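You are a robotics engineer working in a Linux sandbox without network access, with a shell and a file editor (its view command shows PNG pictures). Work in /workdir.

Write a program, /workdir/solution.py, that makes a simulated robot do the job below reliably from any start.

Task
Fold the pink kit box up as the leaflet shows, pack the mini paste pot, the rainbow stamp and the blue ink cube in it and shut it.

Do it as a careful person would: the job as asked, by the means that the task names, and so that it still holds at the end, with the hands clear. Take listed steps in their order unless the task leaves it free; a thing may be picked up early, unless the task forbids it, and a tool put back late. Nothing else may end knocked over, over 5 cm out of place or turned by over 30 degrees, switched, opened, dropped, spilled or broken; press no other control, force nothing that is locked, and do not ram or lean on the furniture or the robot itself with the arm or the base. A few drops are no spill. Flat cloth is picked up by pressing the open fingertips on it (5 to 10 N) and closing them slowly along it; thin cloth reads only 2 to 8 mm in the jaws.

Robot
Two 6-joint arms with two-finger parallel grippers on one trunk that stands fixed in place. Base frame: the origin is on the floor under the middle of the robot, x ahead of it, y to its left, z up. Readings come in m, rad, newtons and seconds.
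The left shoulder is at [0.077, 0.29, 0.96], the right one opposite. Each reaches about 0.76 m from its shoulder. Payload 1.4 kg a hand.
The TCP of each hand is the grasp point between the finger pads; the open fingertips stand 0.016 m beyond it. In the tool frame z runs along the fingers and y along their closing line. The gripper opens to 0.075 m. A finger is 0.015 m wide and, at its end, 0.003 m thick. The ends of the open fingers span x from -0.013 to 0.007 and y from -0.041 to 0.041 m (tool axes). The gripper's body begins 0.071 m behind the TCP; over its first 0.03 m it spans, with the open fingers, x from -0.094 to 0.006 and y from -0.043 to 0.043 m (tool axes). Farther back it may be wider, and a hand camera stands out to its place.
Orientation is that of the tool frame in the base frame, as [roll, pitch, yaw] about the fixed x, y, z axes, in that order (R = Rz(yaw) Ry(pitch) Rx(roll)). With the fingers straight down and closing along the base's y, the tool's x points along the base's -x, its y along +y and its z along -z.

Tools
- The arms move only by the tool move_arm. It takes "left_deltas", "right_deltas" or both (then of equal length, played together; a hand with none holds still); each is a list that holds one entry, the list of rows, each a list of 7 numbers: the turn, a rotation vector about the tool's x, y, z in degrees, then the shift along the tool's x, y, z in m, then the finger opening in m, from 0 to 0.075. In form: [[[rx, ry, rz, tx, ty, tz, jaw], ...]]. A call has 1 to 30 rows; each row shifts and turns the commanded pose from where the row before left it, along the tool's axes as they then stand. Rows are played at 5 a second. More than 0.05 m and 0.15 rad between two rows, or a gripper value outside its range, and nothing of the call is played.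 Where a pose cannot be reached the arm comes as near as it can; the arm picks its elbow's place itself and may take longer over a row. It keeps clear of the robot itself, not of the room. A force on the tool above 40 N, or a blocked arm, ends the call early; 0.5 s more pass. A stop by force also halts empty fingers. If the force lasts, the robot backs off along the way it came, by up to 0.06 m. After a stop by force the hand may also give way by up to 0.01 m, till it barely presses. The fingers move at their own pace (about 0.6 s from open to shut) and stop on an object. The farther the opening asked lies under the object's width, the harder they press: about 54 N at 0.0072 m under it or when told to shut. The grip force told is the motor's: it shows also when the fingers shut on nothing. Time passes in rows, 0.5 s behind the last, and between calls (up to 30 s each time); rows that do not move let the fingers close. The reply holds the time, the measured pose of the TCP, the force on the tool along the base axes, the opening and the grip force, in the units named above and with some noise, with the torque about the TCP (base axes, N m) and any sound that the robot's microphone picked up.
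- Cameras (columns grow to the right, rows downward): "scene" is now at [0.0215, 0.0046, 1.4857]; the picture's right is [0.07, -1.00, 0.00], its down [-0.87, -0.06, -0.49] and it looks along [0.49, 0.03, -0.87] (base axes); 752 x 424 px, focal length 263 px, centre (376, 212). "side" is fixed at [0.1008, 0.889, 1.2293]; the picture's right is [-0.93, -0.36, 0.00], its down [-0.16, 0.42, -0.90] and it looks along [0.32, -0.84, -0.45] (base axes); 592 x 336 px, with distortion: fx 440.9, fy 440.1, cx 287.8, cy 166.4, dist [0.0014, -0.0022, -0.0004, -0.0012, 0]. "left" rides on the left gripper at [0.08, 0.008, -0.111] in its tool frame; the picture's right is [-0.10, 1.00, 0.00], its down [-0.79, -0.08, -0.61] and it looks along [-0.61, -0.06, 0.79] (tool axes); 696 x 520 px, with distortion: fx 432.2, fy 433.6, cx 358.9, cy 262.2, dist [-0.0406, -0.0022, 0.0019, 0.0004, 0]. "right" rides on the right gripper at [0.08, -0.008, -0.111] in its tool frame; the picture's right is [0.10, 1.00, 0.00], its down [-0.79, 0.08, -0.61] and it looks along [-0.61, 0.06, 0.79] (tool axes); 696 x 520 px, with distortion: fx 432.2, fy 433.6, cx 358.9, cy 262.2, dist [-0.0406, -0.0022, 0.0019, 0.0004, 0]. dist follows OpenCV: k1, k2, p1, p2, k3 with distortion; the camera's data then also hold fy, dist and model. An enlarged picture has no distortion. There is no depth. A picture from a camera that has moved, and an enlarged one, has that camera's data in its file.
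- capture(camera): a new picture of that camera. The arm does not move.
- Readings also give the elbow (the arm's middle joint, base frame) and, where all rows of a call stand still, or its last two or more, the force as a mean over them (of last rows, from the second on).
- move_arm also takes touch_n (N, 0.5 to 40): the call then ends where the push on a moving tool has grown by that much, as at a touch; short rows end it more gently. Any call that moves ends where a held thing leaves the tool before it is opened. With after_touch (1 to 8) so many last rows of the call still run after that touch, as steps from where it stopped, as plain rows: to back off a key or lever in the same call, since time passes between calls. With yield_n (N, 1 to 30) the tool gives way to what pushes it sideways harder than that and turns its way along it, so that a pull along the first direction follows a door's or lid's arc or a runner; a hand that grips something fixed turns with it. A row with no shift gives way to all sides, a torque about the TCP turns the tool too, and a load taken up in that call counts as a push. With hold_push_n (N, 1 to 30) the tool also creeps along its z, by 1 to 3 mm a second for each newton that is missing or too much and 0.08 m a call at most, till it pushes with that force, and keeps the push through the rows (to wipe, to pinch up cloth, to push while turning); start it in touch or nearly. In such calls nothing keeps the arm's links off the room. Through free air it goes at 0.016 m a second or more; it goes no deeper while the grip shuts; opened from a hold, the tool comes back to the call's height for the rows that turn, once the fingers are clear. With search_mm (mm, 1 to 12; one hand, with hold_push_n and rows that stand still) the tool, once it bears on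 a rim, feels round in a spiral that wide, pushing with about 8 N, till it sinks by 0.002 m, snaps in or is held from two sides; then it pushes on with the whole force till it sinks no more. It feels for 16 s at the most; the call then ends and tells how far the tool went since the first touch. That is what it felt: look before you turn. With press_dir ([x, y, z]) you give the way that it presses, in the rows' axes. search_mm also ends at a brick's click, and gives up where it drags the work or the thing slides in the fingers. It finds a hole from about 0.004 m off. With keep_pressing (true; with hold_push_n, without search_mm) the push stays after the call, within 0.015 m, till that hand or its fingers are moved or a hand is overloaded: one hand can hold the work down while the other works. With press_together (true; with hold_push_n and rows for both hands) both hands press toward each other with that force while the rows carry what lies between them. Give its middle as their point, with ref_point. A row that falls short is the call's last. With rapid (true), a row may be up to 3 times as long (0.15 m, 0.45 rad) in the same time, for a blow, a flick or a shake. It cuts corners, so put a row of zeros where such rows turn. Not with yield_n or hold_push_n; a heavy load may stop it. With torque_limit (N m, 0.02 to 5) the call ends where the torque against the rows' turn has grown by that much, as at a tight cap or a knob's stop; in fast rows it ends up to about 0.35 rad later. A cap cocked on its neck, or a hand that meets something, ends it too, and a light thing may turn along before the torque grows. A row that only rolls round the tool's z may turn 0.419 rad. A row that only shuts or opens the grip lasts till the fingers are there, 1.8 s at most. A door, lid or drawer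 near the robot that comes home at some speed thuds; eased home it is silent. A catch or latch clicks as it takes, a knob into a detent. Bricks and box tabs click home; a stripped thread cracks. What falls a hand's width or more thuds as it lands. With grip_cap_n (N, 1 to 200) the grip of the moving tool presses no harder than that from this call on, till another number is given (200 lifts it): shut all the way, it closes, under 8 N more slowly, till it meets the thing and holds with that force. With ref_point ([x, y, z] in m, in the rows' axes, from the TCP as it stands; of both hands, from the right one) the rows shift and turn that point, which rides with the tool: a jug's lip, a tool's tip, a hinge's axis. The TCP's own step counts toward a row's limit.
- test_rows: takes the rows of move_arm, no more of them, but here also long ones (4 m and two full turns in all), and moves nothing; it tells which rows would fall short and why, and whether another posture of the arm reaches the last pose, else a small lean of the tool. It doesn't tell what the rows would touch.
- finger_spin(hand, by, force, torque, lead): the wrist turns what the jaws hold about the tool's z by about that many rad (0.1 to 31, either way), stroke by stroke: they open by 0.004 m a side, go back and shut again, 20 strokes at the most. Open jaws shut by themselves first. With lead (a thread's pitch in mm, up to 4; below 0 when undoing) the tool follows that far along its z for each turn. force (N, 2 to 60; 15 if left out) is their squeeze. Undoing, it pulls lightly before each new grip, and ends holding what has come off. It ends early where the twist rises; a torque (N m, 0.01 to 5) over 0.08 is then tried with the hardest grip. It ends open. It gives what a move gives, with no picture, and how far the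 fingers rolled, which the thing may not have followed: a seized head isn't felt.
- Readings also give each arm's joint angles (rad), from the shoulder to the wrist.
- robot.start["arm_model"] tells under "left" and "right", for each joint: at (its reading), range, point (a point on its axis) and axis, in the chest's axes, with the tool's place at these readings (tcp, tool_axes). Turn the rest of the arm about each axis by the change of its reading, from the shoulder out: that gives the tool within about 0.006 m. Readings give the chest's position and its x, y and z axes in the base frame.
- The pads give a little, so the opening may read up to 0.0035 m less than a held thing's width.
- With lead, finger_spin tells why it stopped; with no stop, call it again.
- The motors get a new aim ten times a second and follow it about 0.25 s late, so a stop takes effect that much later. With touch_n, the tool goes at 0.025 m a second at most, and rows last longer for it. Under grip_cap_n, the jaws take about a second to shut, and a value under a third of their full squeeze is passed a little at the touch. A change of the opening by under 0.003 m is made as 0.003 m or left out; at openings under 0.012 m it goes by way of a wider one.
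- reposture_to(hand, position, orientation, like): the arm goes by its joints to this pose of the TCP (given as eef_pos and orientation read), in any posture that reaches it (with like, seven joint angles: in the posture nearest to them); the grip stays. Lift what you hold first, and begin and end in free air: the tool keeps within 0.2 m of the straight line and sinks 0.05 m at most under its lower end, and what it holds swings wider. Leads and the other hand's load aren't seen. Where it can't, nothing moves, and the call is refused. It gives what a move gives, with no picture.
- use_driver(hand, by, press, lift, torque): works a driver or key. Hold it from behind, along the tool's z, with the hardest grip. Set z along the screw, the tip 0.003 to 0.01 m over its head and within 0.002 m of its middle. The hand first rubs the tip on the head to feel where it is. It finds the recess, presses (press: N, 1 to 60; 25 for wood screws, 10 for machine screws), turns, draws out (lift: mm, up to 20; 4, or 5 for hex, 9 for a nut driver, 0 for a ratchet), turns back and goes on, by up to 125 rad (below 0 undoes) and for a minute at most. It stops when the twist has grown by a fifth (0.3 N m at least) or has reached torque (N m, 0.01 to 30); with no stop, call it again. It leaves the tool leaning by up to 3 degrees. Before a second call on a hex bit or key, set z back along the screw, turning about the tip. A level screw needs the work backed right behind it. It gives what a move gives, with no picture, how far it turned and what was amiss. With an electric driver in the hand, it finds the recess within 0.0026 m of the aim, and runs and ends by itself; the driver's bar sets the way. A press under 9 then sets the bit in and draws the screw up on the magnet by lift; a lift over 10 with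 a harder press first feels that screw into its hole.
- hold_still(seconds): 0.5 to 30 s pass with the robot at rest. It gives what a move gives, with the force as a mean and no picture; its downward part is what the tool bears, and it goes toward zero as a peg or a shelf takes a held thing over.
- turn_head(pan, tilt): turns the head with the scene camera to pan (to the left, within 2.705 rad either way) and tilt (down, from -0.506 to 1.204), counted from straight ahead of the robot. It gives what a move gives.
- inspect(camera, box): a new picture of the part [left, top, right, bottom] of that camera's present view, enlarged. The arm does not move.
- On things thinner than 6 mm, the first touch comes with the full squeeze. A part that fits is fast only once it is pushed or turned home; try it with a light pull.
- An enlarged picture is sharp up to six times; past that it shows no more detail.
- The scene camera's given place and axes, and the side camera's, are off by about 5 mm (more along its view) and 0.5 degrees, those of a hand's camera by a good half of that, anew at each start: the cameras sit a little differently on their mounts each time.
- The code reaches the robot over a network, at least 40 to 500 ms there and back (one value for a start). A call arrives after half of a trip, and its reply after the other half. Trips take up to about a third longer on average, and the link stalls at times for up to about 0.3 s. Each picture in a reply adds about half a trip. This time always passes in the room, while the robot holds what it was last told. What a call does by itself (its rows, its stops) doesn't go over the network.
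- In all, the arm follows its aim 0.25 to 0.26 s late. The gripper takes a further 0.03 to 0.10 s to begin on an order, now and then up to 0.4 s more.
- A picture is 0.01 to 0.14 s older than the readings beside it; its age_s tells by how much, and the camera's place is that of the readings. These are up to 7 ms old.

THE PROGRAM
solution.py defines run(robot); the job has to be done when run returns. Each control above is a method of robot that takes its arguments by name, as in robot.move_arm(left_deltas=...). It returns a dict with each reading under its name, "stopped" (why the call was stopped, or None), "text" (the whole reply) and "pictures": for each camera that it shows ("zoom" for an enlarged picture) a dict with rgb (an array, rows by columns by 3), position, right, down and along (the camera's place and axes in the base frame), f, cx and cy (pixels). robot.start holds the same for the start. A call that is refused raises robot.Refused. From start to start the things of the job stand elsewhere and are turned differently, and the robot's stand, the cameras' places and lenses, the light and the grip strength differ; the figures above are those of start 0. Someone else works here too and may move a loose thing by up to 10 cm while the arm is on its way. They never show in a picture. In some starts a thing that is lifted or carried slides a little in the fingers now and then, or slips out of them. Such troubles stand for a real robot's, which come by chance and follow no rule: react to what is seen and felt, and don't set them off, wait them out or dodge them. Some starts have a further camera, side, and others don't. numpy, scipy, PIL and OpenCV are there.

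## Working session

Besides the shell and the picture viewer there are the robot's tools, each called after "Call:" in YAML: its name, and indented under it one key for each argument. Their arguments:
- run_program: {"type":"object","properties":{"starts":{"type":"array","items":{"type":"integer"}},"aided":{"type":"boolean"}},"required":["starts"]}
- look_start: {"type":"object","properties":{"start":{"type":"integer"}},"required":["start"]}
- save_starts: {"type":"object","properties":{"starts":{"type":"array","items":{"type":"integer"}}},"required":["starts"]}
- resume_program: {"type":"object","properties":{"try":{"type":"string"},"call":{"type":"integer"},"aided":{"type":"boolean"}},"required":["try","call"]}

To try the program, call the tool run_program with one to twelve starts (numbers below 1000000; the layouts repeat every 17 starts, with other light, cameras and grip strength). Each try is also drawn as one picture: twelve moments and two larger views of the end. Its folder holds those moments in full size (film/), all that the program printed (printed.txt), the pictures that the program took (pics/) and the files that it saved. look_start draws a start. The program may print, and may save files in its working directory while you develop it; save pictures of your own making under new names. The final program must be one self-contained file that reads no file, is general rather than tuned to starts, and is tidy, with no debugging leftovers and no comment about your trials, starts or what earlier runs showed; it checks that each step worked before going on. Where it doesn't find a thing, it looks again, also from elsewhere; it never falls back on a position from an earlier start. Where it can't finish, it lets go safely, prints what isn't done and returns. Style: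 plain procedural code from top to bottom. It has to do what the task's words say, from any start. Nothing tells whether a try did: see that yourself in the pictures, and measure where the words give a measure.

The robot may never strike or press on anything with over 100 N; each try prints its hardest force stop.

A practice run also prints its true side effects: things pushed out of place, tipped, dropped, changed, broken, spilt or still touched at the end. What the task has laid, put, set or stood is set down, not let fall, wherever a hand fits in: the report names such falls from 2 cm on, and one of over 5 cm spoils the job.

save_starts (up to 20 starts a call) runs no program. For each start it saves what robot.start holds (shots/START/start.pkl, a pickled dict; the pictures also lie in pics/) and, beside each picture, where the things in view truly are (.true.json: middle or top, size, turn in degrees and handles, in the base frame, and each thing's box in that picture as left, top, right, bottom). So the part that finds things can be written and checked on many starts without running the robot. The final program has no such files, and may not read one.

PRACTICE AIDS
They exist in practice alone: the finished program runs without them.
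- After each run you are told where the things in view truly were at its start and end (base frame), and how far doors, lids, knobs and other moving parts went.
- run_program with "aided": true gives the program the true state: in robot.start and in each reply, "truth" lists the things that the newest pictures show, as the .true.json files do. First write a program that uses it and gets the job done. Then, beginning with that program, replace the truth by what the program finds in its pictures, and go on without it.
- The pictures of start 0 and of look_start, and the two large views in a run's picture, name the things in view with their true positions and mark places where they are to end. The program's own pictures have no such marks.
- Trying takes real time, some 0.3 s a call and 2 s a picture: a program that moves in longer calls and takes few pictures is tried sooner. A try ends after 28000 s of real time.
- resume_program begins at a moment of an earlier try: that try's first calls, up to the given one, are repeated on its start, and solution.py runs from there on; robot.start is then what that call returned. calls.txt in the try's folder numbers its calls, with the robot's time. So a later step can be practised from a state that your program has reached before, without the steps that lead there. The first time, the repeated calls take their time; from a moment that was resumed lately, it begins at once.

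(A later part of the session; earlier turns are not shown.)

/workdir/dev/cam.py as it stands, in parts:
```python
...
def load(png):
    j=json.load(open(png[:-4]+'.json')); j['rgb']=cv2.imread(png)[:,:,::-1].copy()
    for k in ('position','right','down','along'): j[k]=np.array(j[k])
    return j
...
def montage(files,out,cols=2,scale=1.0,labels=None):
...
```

View /tmp/a.png

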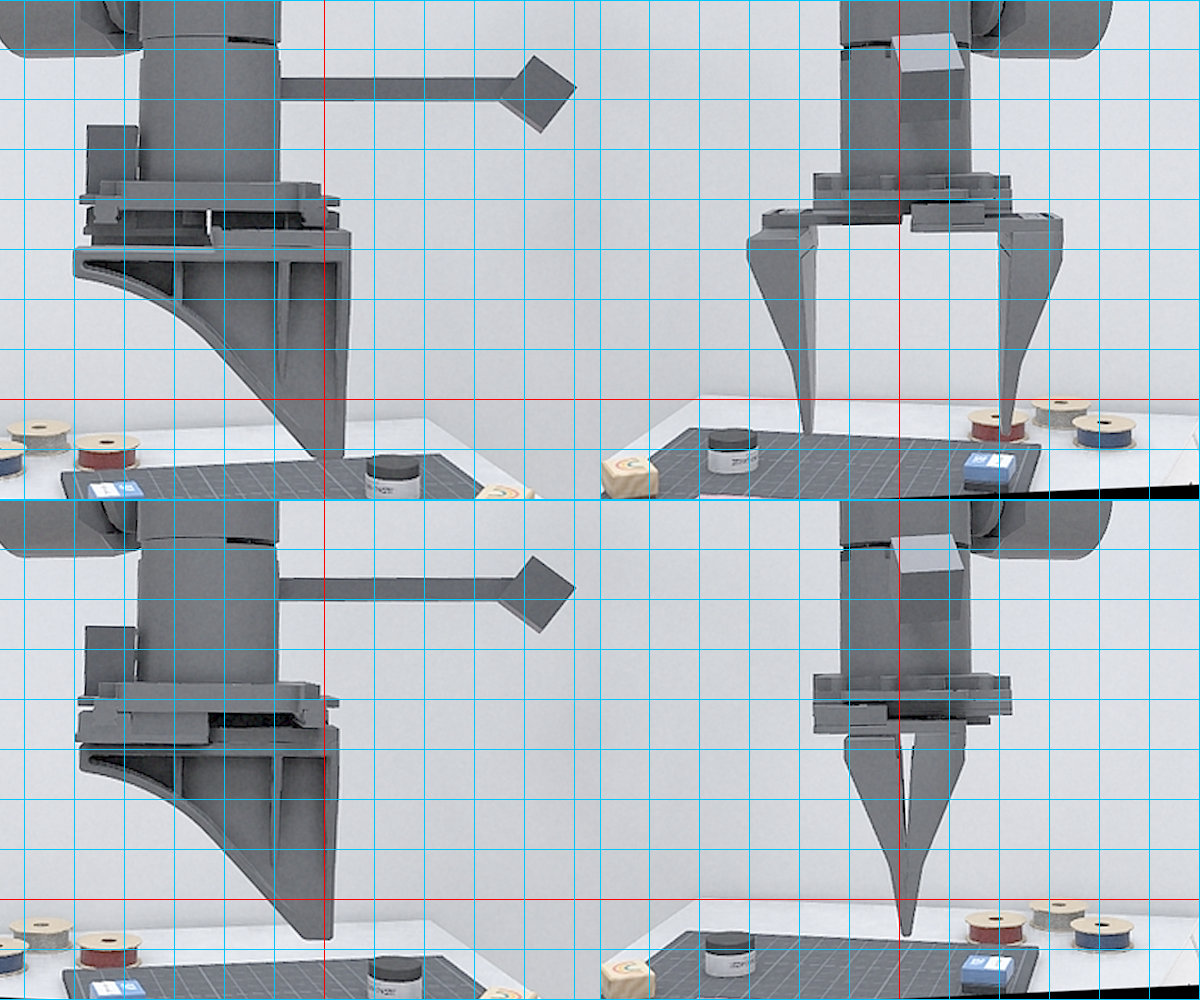

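View /tmp/b.png

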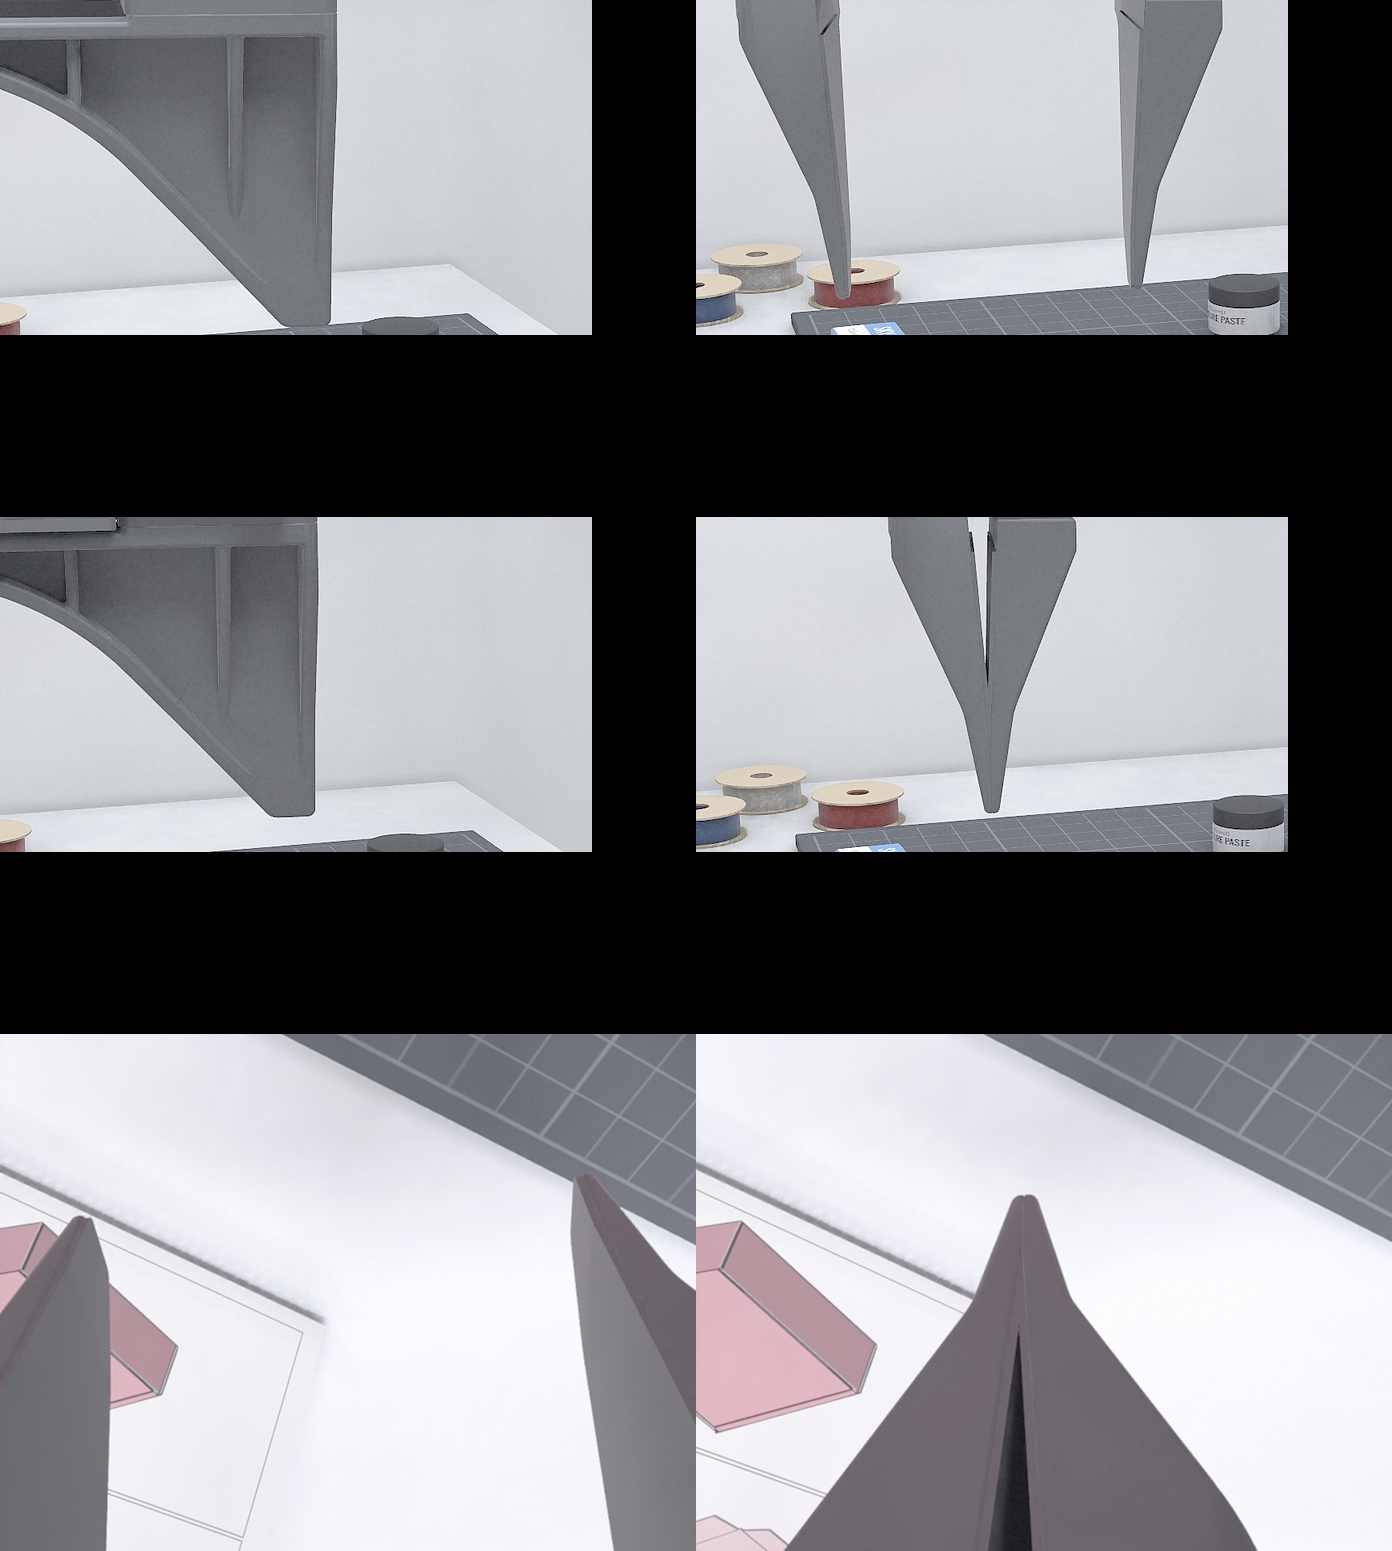

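```bash
cd /workdir
cat > dev/core.py <<'E'
import numpy as np, cv2, pickle, json, time
from scipy.spatial.transform import Rotation as Ro
from scipy.optimize import least_squares
np.set_printoptions(precision=4, suppress=True, linewidth=200)
H = ('left', 'right')
S = {}
IDX = [0, 1, 3, 4, 5, 6]
DOWN = np.diag([-1., 1, -1])
X, Y, Z = np.eye(3)
def T(R, p):
    M = np.eye(4); M[:3, :3] = R; M[:3, 3] = p; return M
def inv(M):
    return T(M[:3, :3].T, -M[:3, :3].T @ M[:3, 3])
def tf(M, P):
    return np.asarray(P, float) @ M[:3, :3].T + M[:3, 3]
def rodr(a, t):
    K = np.array([[0, -a[2], a[1]], [a[2], 0, -a[0]], [-a[1], a[0], 0]])
    return np.eye(3) + np.sin(t) * K + (1 - np.cos(t)) * K @ K
def rot(ax, deg):
    return rodr(np.array(ax, float) / np.linalg.norm(ax), np.radians(deg))
def rv(R):
    return cv2.Rodrigues(np.ascontiguousarray(R))[0].ravel()
def Rv(v):
    return cv2.Rodrigues(np.array(v, float))[0]
def pose(r, h):
    return T(Ro.from_euler('xyz', r[h + '_orientation']).as_matrix(), r[h + '_eef_pos'])
def joints(r, h):
    return np.array(r[h + '_joint angles'])[IDX]
def make_arm(start, h):
    m = start['arm_model'][h]; c = np.array(start['chest position'])
    ax = np.array(m['axis'])[IDX]; ax /= np.linalg.norm(ax, axis=1)[:, None]
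    M = T(Ro.from_matrix(np.array(m['tool_axes']).T).as_matrix(), m['tcp'] + c)
    return dict(at=np.array(m['at'])[IDX], rng=np.array(m['range'])[IDX], pt=np.array(m['point'])[IDX] + c, ax=ax, M=M)
def fk(m, q, full=False):
    R = np.eye(3); p = np.zeros(3); P = []; A = []
    for i in range(6):
        P.append(R @ m['pt'][i] + p); A.append(R @ m['ax'][i])
        Ri = rodr(m['ax'][i], q[i] - m['at'][i]); p = p + R @ (m['pt'][i] - Ri @ m['pt'][i]); R = R @ Ri
    M = T(R @ m['M'][:3, :3], R @ m['M'][:3, 3] + p)
    return (M, np.array(P), np.array(A)) if full else M
def ik(m, G, q, n=30):
    q = np.array(q, float)
    for _ in range(n):
        M, P, A = fk(m, q, True)
        e = np.r_[G[:3, 3] - M[:3, 3], 0.2 * rv(G[:3, :3] @ M[:3, :3].T)]
        if np.linalg.norm(e) < 2e-5: break
        J = np.c_[np.cross(A, M[:3, 3] - P), 0.2 * A].T
        d = np.linalg.solve(J.T @ J + 1e-5 * np.eye(6), J.T @ e)
        q = q + d * min(1, 0.5 / np.abs(d).max())
    return q, np.linalg.norm(e)
def margin(m, q):
    return min((q - m['rng'][:, 0]).min(), (m['rng'][:, 1] - q).min())
def rows(A, B, n, jaw):
    w = rv(A[:3, :3].T @ B[:3, :3]); out = []; P = A
    for i in range(1, n + 1):
        Q = T(A[:3, :3] @ Rv(w * i / n), A[:3, 3] + (B[:3, 3] - A[:3, 3]) * i / n)
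        D = inv(P) @ Q; P = Q
        out.append([float(x) for x in (*np.degrees(rv(D[:3, :3])), *D[:3, 3], jaw)])
    return out
def init(robot):
    S['robot'] = robot; S['r'] = robot.start
    S['cmd'] = {h: pose(robot.start, h) for h in H}
    S['jaw'] = {h: robot.start[h + '_finger_gap'] for h in H}
    S['arm'] = {h: make_arm(robot.start, h) for h in H}
def go(step=0.03, turn=0.12, jaw={}, kw={}, **tg):
    n = 1
    for h, B in tg.items():
        A = S['cmd'][h]
        n = max(n, int(np.ceil(np.linalg.norm(B[:3, 3] - A[:3, 3]) / step)), int(np.ceil(np.linalg.norm(rv(A[:3, :3].T @ B[:3, :3])) / turn)))
    S['jaw'].update(jaw)
    rr = {h: rows(S['cmd'][h], B, n, min(0.075, max(0, S['jaw'][h]))) for h, B in tg.items()}
    for i in range(0, n, 30):
        r = S['robot'].move_arm(**{h + '_deltas': [v[i:i + 30]] for h, v in rr.items()}, **kw)
        if r['stopped'] or 'out of reach' in r['text']:
            print('STOPPED', r['stopped'], [l for l in r['text'].split('\n') if 'reach' in l]); break
    S['cmd'].update(tg); S['r'] = r
    return r
def boxtruth(r):
    t = {a['name']: a for a in r['truth']}; b = t['pink kit box']; a = np.radians(b['yaw'])
    return T(rodr(Z, a), [b['centre'][0], b['centre'][1], 0.738])
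E
cat dev/core.py > solution.py; cat >> solution.py <<'E'
def run(robot):
    init(robot); B = boxtruth(robot.start); rng = np.random.default_rng(1); out = []
    park = {'left': T(DOWN, [0.2, 0.5, 0.98]), 'right': T(DOWN, [0.2, -0.42, 0.98])}
    go(**park)
    for h in H:
        m = S['arm'][h]; k = 0
        while k < 30:
            q0 = joints(S['r'], h)
            R = rot([*rng.normal(size=2), 0], rng.uniform(0, 55)) @ rot(Z, rng.uniform(-130, 130)) @ DOWN
            look = tf(B, [rng.uniform(-.06, .06), rng.uniform(-.1, .12), 0])
            d = R @ [-0.45, 0, 0.89]
            if d[2] > -0.6: continue
            G = T(R, look - d * rng.uniform(0.22, 0.36) - R @ [0.08, 0, -0.111])
            ok = True; q = q0; A = S['cmd'][h]; w = rv(A[:3, :3].T @ R)
            for t in np.linspace(0, 1, 12):
                Q = T(A[:3, :3] @ Rv(w * t), A[:3, 3] + (G[:3, 3] - A[:3, 3]) * t)
                q, e = ik(m, Q, q); pts = tf(Q, [[0, .04, .016], [0, -.04, .016], [.1, 0, -.12], [-.1, .06, -.06], [-.1, -.06, -.06], [-0.044, 0, -0.2]])
                pb = tf(inv(B), pts)
                if e > 1e-3 or margin(m, q) < 0.04 or pts[:, 2].min() < 0.79 or pb[:, 0].max() > 0.19 and t > .3 or ((pts[:, 0] < 0.17) & (pts[:, 2] < 0.96)).any() and t > .3: ok = False; break
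            if not ok: continue
            r = go(**{h: G}); c = robot.capture(camera=h); k += 1
            out.append(dict(h=h, cmd=G, r={a: b for a, b in r.items() if a != 'pictures'}, pic=c['pictures'][h], qc=q, q0=q0))
        robot.reposture_to(hand=h, position=list(park[h][:3, 3]), orientation=[np.pi, 0, np.pi]); S['cmd'][h] = park[h]
    pickle.dump((robot.start, out), open('out.pkl', 'wb'))
E
```

```text
(no output)
```

Call:
run_program:
  starts: [5,4]
  aided: true

```text
start 5: the program ran to its end; ended at 218 s after 123 calls; force stops 0; side effects: none; picture: runs/005_start5/film.png
truly, at the start (base frame, m): pink kit box middle [0.432, 0.108, 0.739], turned 0.0 degrees; mini paste pot middle [0.266, -0.178, 0.749], turned -130.0 degrees; pink kit box inside top [0.432, 0.11, 0.74], turned 0.0 degrees; rainbow stamp middle [0.534, -0.234, 0.749], turned 17.0 degrees; blue ink cube middle [0.327, -0.089, 0.748], turned 0.0 degrees; pink kit box left side middle [0.325, 0.108, 0.739], turned to -0.0 degrees (shut 90.0, open 0.0); pink kit box left back ear middle [0.324, 0.218, 0.739], turned to 0.0 degrees (shut 90.0, open 0.0); pink kit box left front ear middle [0.325, -0.004, 0.739], turned to -0.0 degrees (shut 90.0, open 0.0); black project board middle [0.437, 0.12, 0.734], turned -90.0 degrees; pink kit box back wall middle [0.431, 0.219, 0.739], turned to -0.0 degrees (shut 90.0, open 0.0); pink kit box front wall middle [0.432, -0.002, 0.739], turned to -0.0 degrees (shut 90.0, open 0.0); pink kit box inner wall middle [0.432, -0.059, 0.739], turned to -0.0 degrees (shut 90.0, open 0.0); pink kit box left lid wing middle [0.332, 0.329, 0.739], turned to 0.0 degrees (shut 90.0, open 0.0); pink kit box wall top middle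 [0.432, -0.031, 0.739], turned to -0.0 degrees (shut 90.0, open 0.0); pink kit box right side middle [0.539, 0.109, 0.739], turned to -0.0 degrees (shut 90.0, open 0.0); pink kit box lid middle [0.431, 0.326, 0.739], turned to 0.0 degrees (shut 90.0, open 0.0)
truly, at the end (base frame, m): pink kit box middle [0.432, 0.108, 0.739], turned 0.0 degrees; mini paste pot middle [0.266, -0.178, 0.749], turned -130.0 degrees; pink kit box inside top [0.432, 0.11, 0.74], turned 0.0 degrees; rainbow stamp middle [0.534, -0.234, 0.749], turned 17.0 degrees; blue ink cube middle [0.327, -0.089, 0.748], turned 0.0 degrees; pink kit box left lid wing middle [0.332, 0.329, 0.739], turned to 0.0 degrees (shut 90.0, open 0.0); pink kit box lid flap middle [0.43, 0.429, 0.739], turned to 0.0 degrees (shut 90.0, open 0.0); pink kit box lid middle [0.431, 0.326, 0.739], turned to 0.0 degrees (shut 90.0, open 0.0); pink kit box left back ear middle [0.324, 0.218, 0.739], turned to 0.0 degrees (shut 90.0, open 0.0); red ribbon reel middle [0.55, -0.37, 0.739], turned -90.0 degrees; pink kit box back wall middle [0.431, 0.219, 0.739], turned to -0.0 degrees (shut 90.0, open 0.0); shut purple tin middle [0.55, 0.63, 0.74], turned -78.0 degrees; pink kit box right lid wing middle [0.529, 0.33, 0.739], turned to 0.0 degrees (shut 90.0, open 0.0)
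truly, parts that move: pink kit box left side turns from 90 (shut) to 0 (open) degrees: -0 at the start, -0 to -0 on the way, -0 at the end; pink kit box left back ear turns from 90 (shut) to 0 (open) degrees: 0 at the start, 0 to 0 on the way, 0 at the end; pink kit box left front ear turns from 90 (shut) to 0 (open) degrees: -0 at the start, -0 to -0 on the way, -0 at the end; pink kit box back wall turns from 90 (shut) to 0 (open) degrees: -0 at the start, -0 to -0 on the way, -0 at the end; pink kit box front wall turns from 90 (shut) to 0 (open) degrees: -0 at the start, -0 to -0 on the way, -0 at the end; pink kit box inner wall turns from 90 (shut) to 0 (open) degrees: -0 at the start, -0 to -0 on the way, -0 at the end; pink kit box left lid wing turns from 90 (shut) to 0 (open) degrees: 0 at the start, 0 to 0 on the way, 0 at the end; pink kit box wall top turns from 90 (shut) to 0 (open) degrees: -0 at the start, -0 to -0 on the way, -0 at the end

start 4: the program ran to its end; ended at 177 s after 123 calls; force stops 0; side effects: none; picture: runs/005_start4/film.png
truly, at the start (base frame, m): pink kit box middle [0.399, 0.065, 0.739], turned 45.0 degrees; mini paste pot middle [0.537, -0.179, 0.752], turned 156.0 degrees; pink kit box inside top [0.398, 0.066, 0.74], turned 45.0 degrees; rainbow stamp middle [0.441, -0.163, 0.749], turned 101.0 degrees; blue ink cube middle [0.679, -0.023, 0.748], turned 138.0 degrees; pink kit box back wall middle [0.321, 0.144, 0.739], turned to -0.0 degrees (shut 90.0, open 0.0); pink kit box left front ear middle [0.402, -0.089, 0.739], turned to -0.0 degrees (shut 90.0, open 0.0); pink kit box left back ear middle [0.246, 0.068, 0.739], turned to 0.0 degrees (shut 90.0, open 0.0); black project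 board middle [0.395, 0.077, 0.734], turned -45.0 degrees; pink kit box left side middle [0.323, -0.01, 0.739], turned to -0.0 degrees (shut 90.0, open 0.0); pink kit box right back ear middle [0.397, 0.218, 0.739], turned to 0.0 degrees (shut 90.0, open 0.0); pink kit box lid middle [0.246, 0.219, 0.739], turned to 0.0 degrees (shut 90.0, open 0.0); pink kit box right side middle [0.475, 0.141, 0.739], turned to -0.0 degrees (shut 90.0, open 0.0); pink kit box left lid wing middle [0.173, 0.153, 0.739], turned to 0.0 degrees (shut 90.0, open 0.0); pink kit box right lid wing middle [0.312, 0.291, 0.739], turned to 0.0 degrees (shut 90.0, open 0.0); pink kit box wall top middle [0.498, -0.033, 0.739], turned to -0.0 degrees (shut 90.0, open 0.0)
truly, at the end (base frame, m): pink kit box middle [0.399, 0.065, 0.739], turned 45.0 degrees; mini paste pot middle [0.537, -0.179, 0.752], turned 156.0 degrees; pink kit box inside top [0.398, 0.066, 0.74], turned 45.0 degrees; rainbow stamp middle [0.441, -0.163, 0.749], turned 101.0 degrees; blue ink cube middle [0.679, -0.023, 0.748], turned 138.0 degrees; shut purple tin middle [0.085, 0.552, 0.74], turned -33.0 degrees; shut green tin middle [0.164, 0.624, 0.74], turned -40.0 degrees; shut orange tin middle [0.082, 0.636, 0.74], turned -65.0 degrees; pink kit box lid flap middle [0.173, 0.292, 0.739], turned to 0.0 degrees (shut 90.0, open 0.0); pink kit box right lid wing middle [0.312, 0.291, 0.739], turned to 0.0 degrees (shut 90.0, open 0.0); pink kit box lid middle [0.246, 0.219, 0.739], turned to 0.0 degrees (shut 90.0, open 0.0); pink kit box right back ear middle [0.397, 0.218, 0.739], turned to 0.0 degrees (shut 90.0, open 0.0); pink kit box left lid wing middle [0.173, 0.153, 0.739], turned to 0.0 degrees (shut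 90.0, open 0.0); pink kit box back wall middle [0.321, 0.144, 0.739], turned to -0.0 degrees (shut 90.0, open 0.0)
truly, parts that move: pink kit box back wall turns from 90 (shut) to 0 (open) degrees: -0 at the start, -0 to -0 on the way, -0 at the end; pink kit box left front ear turns from 90 (shut) to 0 (open) degrees: -0 at the start, -0 to -0 on the way, -0 at the end; pink kit box left back ear turns from 90 (shut) to 0 (open) degrees: 0 at the start, 0 to 0 on the way, 0 at the end; pink kit box left side turns from 90 (shut) to 0 (open) degrees: -0 at the start, -0 to -0 on the way, -0 at the end; pink kit box right back ear turns from 90 (shut) to 0 (open) degrees: 0 at the start, 0 to 0 on the way, 0 at the end; pink kit box lid turns from 90 (shut) to 0 (open) degrees: 0 at the start, 0 to 0 on the way, 0 at the end; pink kit box right side turns from 90 (shut) to 0 (open) degrees: -0 at the start, -0 to -0 on the way, -0 at the end; pink kit box left lid wing turns from 90 (shut) to 0 (open) degrees: 0 at the start, 0 to 0 on the way, 0 at the end
```

```bash
cd /workdir; cat runs/005_start5/printed.txt runs/005_start4/printed.txt | cut -c1-200; cat > dev/vis0.py <<'E'
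from core import *
from scipy.ndimage import map_coordinates
HALF=[(0,-.1918),(.0274,-.1918),(.029,-.1938),(.0615,-.1938),(.063,-.1918),(.076,-.1918),(.079,-.1366),(.082,-.1366),None,
 (.0832,-.1418),(.1215,-.1418),(.1318,-.1218),(.1318,-.0826),None,(.1332,-.0826),(.1332,.0826),None,(.1318,.0826),(.1318,.119),(.1215,.139),(.0832,.139),None,
 (.087,.1432),(.0955,.149),(.1045,.161),(.1135,.175),(.1222,.190),(.1222,.2758),(.0775,.2932),None,(.073,.299),(.0615,.3422),(0,.3422),None,
 (.0268,-.0782),(.0634,-.0782),None,(.0634,-.0817),(.0268,-.0817)]
def outline(step=0.004):
    P=[];D=[];I=[]
    for s in (1,-1):
        for k,(a,b) in enumerate(zip(HALF[:-1],HALF[1:])):
            if a is None or b is None: continue
            a=np.array([s*a[0],a[1],0]); b=np.array([s*b[0],b[1],0]); L=np.linalg.norm(b-a)
            if L<0.006: continue
            for t in np.arange(0.002,L-0.0015,step):
                P.append(a+(b-a)*t/L); d=(b-a)/L; D.append(s*np.array([d[1],-d[0],0])); I.append(k)
    P=np.array(P);D=np.array(D);I=np.array(I)
    D[I>=len(HALF)-6]*=1
    return P,D,I
def campose(p):
    R=np.array([p['right'],p['down'],p['along']]).T
    return T(Ro.from_matrix(R).as_matrix(),p['position'])
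def pix(p,Xc):
    z=np.maximum(Xc[...,2],1e-3); x=Xc[...,0]/z; y=Xc[...,1]/z
    if 'dist' in p:
        k1,k2,p1,p2,k3=p['dist']; r2=np.minimum(x*x+y*y,3); g=1+k1*r2+k2*r2**2+k3*r2**3
        x,y=x*g+2*p1*x*y+p2*(r2+2*x*x), y*g+p1*(r2+2*y*y)+2*p2*x*y
    return np.stack([x*p['f']+p['cx'],y*p.get('fy',p['f'])+p['cy']],-1)
def fingermask(p,tool,jaw,grow=0.004):
    C=inv(campose(p))@tool; m=np.zeros(p['rgb'].shape[:2],np.uint8)
    for s in (1,-1):
        for part in ([(.006,.002,.016),(-.005,.002,.016),(.006,.006,-.013),(-.032,.006,-.013)],[(.006,.006,-.013),(-.032,.006,-.013),(.006,.023,-.057),(-.07,.023,-.057)],[(.006,.024,-.05),(-.095,.024,-.05),(.006,.024,-.075),(-.095,.024,-.075)]):
            pts=np.array([(x,s*(jaw/2+y*k),z) for x,y,z in part for k in (0,1)])
            cv2.fillConvexPoly(m,cv2.convexHull(pix(p,tf(C,pts)).astype(np.int32)),1)
    pts=np.array([(x,y,z) for x in(.006,-.095) for y in(-.05,.05) for z in(-.068,-.08)]); cv2.fillConvexPoly(m,cv2.convexHull(pix(p,tf(C,pts)).astype(np.int32)),1)
    k=int(grow/0.13*p['f'])*2+1
    return cv2.dilate(m,np.ones((k,k)))>0
def fitblank(p,CB,mask,dbg=False,ranges=(40,25,12,6,3,3)):
    # CB: box in camera frame
    im=p['rgb'].astype(np.float32); lin=im[...,0]
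    P,N,I=outline(); hh,ww=lin.shape
    pink=cv2.GaussianBlur((im[...,0]-im[...,1]),(0,0),1.0)
    for rg in ranges:
        cam=inv(CB)[:3,3]; PP=P.copy(); PP[:,2]=np.where(((cam-P)*N).sum(1)>0,0.0,0.0015)
        uv=pix(p,tf(CB,PP)); n=pix(p,tf(CB,PP+N*1e-3))-uv; t=pix(p,tf(CB,PP+np.cross(N,Z)*1e-3))-uv; t/=np.linalg.norm(t,axis=1)[:,None]+1e-9
        n=n-t*(n*t).sum(1)[:,None]; n/=np.linalg.norm(n,axis=1)[:,None]+1e-9
        s=np.arange(-rg-2,rg+2.01,0.5); Q=uv[:,None]+n[:,None]*s[None,:,None]
        f=pink if rg>6 else lin
        v=map_coordinates(f,[Q[...,1],Q[...,0]],order=1,cval=np.nan); mm=map_coordinates(mask.astype(np.uint8),[Q[...,1],Q[...,0]],order=0,cval=1)>0
        v[mm]=np.nan; g=np.nan_to_num(v[:,:-4]-v[:,4:],nan=-1); k=g.argmax(1); gi=np.arange(len(k))
        ok=(g[gi,k]>(10 if rg>6 else 25))&(k>1)&(k<g.shape[1]-2)
        if rg>6: ok&=I<len(HALF)-6
        k=np.clip(k,2,g.shape[1]-3); w=np.maximum(g[gi[:,None],k[:,None]+np.arange(-2,3)],0)**2; off=s[k+2]+0.5*(w@np.arange(-2,3))/(w.sum(1)+1e-9)
        tgt=uv+n*off[:,None]
        def res(x): return ((pix(p,tf(T(Rv(x[:3]),x[3:6]*0.3)@CB,PP[ok]))-tgt[ok])*n[ok]).sum(1)
        o=least_squares(lambda x:np.r_[res(x),x*(50 if rg>12 else 1)],np.zeros(6),loss='cauchy',f_scale=max(.4,rg/8))
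        CB=T(Rv(o.x[:3]),o.x[3:6]*0.3)@CB; e=res(o.x)
    sc=np.abs(((pix(p,tf(CB,PP+N*1e-3))-pix(p,tf(CB,PP)))*n).sum(1))
    return CB,e,ok,dict(uv=pix(p,tf(CB,PP)),tgt=tgt,I=I,mm=-e/sc[ok],P=P,cov=np.linalg.inv(o.jac.T@o.jac))
E
cat > /tmp/c1.py <<'E'
import sys; sys.path.insert(0,'dev')
from vis0 import *
import cam
allI=[];allm=[]
for run in ('005_start5','005_start4'):
    st,out=pickle.load(open(f'runs/{run}/out.pkl','rb')); B=boxtruth(st); ims=[];res=[]
    for k,o in enumerate(out):
        p=o['pic']; tool=pose(o['r'],o['h']); m=fingermask(p,tool,0.075)
        CB,e,ok,d=fitblank(p,inv(campose(p))@B,m)
        Ct=B@inv(CB); tt=Ct@inv(campose(p))@tool
        res.append(dict(h=o['h'],q=joints(o['r'],o['h']),tool=tool,true=tt,CB=CB,n=(abs(e)<1).sum(),cmd=o['cmd'],qc=o['qc'],q0=o['q0'],cov=d['cov'],mount=inv(tool)@campose(p)))
        if k%5==0: print(o['h'],ok.sum(),(abs(e)<1).sum(),round(np.median(abs(e)),2),'true-read',((tt-tool)[:3,3]*1e3).round(1),np.degrees(rv(tt[:3,:3]@tool[:3,:3].T)).round(1),'read-cmd',((tool-o['cmd'])[:3,3]*1e3).round(1),np.degrees(res[-1]['q']-o['qc']).round(1))
        if (abs(e)<1).mean()>.7: allI+=list(d['I'][ok]); allm+=list(d['mm'])
        im=p['rgb'][:,:,::-1].copy(); im[m]//=2
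        for u in d['uv']: cv2.circle(im,tuple(np.clip(u,-99,999).astype(int)),1,(0,255,0),-1)
        ims.append(im)
    cam.montage(ims[::5],f'/tmp/{run}.png',4,0.55); pickle.dump((st,res),open(f'runs/{run}/res.pkl','wb'))
allI=np.array(allI);allm=np.array(allm)
for k in np.unique(allI): print(k,HALF[k],HALF[k+1],(allI==k).sum(),np.median(allm[allI==k]).round(2))
E
python3 /tmp/c1.py
```

```text
left 225 223 0.08 true-read [-1.2  0.1 -1. ] [ 0.3 -1.6  1.7] read-cmd [-0.1  1.6  5. ] [-0.2 -1.6  1.6 -1.2 -0.2 -0.3]
left 127 125 0.07 true-read [ 0.4 -1.9 -1.2] [ 0.4 -1.9  1.1] read-cmd [-1.1  0.3 -3.3] [ 0.2  1.  -0.8  0.8  0.4 -0.3]
left 128 124 0.06 true-read [-1.   1.3 -2.1] [ 0.7 -1.2  1.7] read-cmd [-0.4  3.7 -4.5] [-0.3  0.9 -0.5  0.7  0.1 -0.7]
left 157 137 0.12 true-read [-1.9  1.9 -0.7] [ 0.9 -0.4  1.4] read-cmd [ 1.7 -0.4  7.9] [ 0.3 -1.  -0.3  0.5  0.6 -0.3]
left 137 117 0.1 true-read [-2.3  1.2 -3.3] [ 1.4 -0.1  0.2] read-cmd [ 0.7 -0.   6. ] [ 0.1 -0.9 -0.1  0.4  0.2 -0.5]
left 240 235 0.13 true-read [-2.2  1.  -1.7] [-0.4 -2.1  1.5] read-cmd [0.5 0.1 3.1] [-0.3 -0.9  0.6 -0.5 -0.6 -0.5]
right 198 196 0.1 true-read [-0.8 -8.7 -5.8] [-1.5  1.3  0.2] read-cmd [-3.  -3.9  0.9] [-0.2 -0.8  0.7  0.5 -0.5 -0.2]
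right 160 155 0.16 true-read [  0.9 -11.2  -7. ] [-1.7  1.5  0.1] read-cmd [-0.1 -2.5 -9.7] [-0.4  2.2 -2.2  1.7 -0.6 -0.5]
right 266 253 0.09 true-read [-1.1 -8.8 -0.7] [-0.5  1.9 -0.3] read-cmd [ 1.9  1.8 -6.6] [-0.1  1.6 -1.1 -0.  -0.3  0.5]
right 204 198 0.12 true-read [-1.2 -5.   1. ] [-0.4  1.3 -0.2] read-cmd [-0.7  2.4  1.9] [ 0.4 -0.4  0.  -0.1  0.6  0.5]
right 243 237 0.05 true-read [-1.5 -5.9 -1.4] [-1.   1.4 -0.1] read-cmd [ 0.9  1.4 -5.4] [ 0.3  1.7 -1.3  0.5  0.5 -0.6]
right 224 204 0.09 true-read [ 1.5 -5.8  4.2] [ 0.3  1.2 -0.6] read-cmd [0.9 1.9 2.5] [ 0.4  0.2 -1.3  0.8  0.7  0.1]
left 147 135 0.07 true-read [ 6.6  6.9 -3. ] [ 2.4 -0.9  1.7] read-cmd [-2.1  4.8  1.7] [-0.5 -0.9  0.5  0.6 -0.6 -0.5]
left 194 190 0.09 true-read [ 5.6  2.3 -2.8] [ 2.9 -0.5  0.7] read-cmd [ 0.5 -0.9 -4.4] [-0.   0.6  0.1 -0.5 -0.4  0.4]
left 86 57 0.41 true-read [-18.3  21.8 -14.3] [ -8.7 -11.2  11.2] read-cmd [0.6 0.4 0.1] [ 0.2 -1.1  1.2 -1.5  0.7  0.7]
left 165 159 0.06 true-read [ 5.7  5.  -1.4] [ 2.8 -1.2  1. ] read-cmd [-1.1  1.1 -2.7] [-0.2  0.6 -0.3  0.4 -0.6 -0.6]
left 148 137 0.08 true-read [ 5.6  5.9 -0.6] [ 2.3 -1.6  0.7] read-cmd [-5.5 -0.   3.2] [ 0.3 -0.9  0.5  0.9 -0.4  0.8]
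left 99 95 0.05 true-read [ 5.  -0.1  0.3] [ 3.  -1.5  0.4] read-cmd [ 0.1 -0.6  3.3] [ 0.3 -1.   0.9 -0.8  0.6  0.7]
right 158 155 0.04 true-read [-3.4 -6.7 -1. ] [-0.5 -1.  -2.3] read-cmd [-4.9 -3.5  4.4] [ 0.  -1.5  1.1  0.8 -0.4  0.8]
right 96 90 0.07 true-read [ 1.9 -4.4 -3.1] [-1.1  0.2 -2.4] read-cmd [-2.5 -2.6 -8. ] [-0.3  0.9  0.1  0.2 -0.7 -0.5]
right 197 196 0.04 true-read [-0.4 -3.5 -2.8] [-1.3  0.1 -2.2] read-cmd [-0.4 -0.6  3.9] [-0.2 -0.9  0.7 -0.3 -0.4  0.4]
right 119 110 0.07 true-read [ 0.7 -6.2 -3.4] [-0.8 -0.  -2.1] read-cmd [-3.3 -4.7  3.4] [-0.1 -1.2  1.1  0.5 -0.5 -0.6]
right 137 134 0.04 true-read [ 1.2 -2.7 -2.9] [-2.4  1.  -1.5] read-cmd [ 2.4 -0.1  7.8] [-0.2 -0.8 -0.4  0.8 -0.3  0. ]
right 239 236 0.07 true-read [-2.4 -0.5 -1.4] [-1.5 -0.8 -2. ] read-cmd [-2.  -0.4 -8.6] [ 0.1  0.3  1.6 -1.1 -0.2 -0.1]
0 (0, -0.1918) (0.0274, -0.1918) 702 -0.0
2 (0.029, -0.1938) (0.0615, -0.1938) 949 -0.03
4 (0.063, -0.1918) (0.076, -0.1918) 334 -0.02
5 (0.076, -0.1918) (0.079, -0.1366) 1619 -0.01
9 (0.0832, -0.1418) (0.1215, -0.1418) 1150 0.11
10 (0.1215, -0.1418) (0.1318, -0.1218) 588 0.15
11 (0.1318, -0.1218) (0.1318, -0.0826) 1139 -0.02
14 (0.1332, -0.0826) (0.1332, 0.0826) 5434 -0.01
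17 (0.1318, 0.0826) (0.1318, 0.119) 888 -0.09
18 (0.1318, 0.119) (0.1215, 0.139) 443 0.02
19 (0.1215, 0.139) (0.0832, 0.139) 804 0.05
22 (0.087, 0.1432) (0.0955, 0.149) 180 -0.65
23 (0.0955, 0.149) (0.1045, 0.161) 243 0.04
24 (0.1045, 0.161) (0.1135, 0.175) 279 0.8
25 (0.1135, 0.175) (0.1222, 0.19) 239 0.23
26 (0.1222, 0.19) (0.1222, 0.2758) 863 0.04
27 (0.1222, 0.2758) (0.0775, 0.2932) 310 0.08
30 (0.073, 0.299) (0.0615, 0.3422) 257 -0.06
31 (0.0615, 0.3422) (0, 0.3422) 286 0.06
34 (0.0268, -0.0782) (0.0634, -0.0782) 1698 -0.17
37 (0.0634, -0.0817) (0.0268, -0.0817) 1667 -0.15
```

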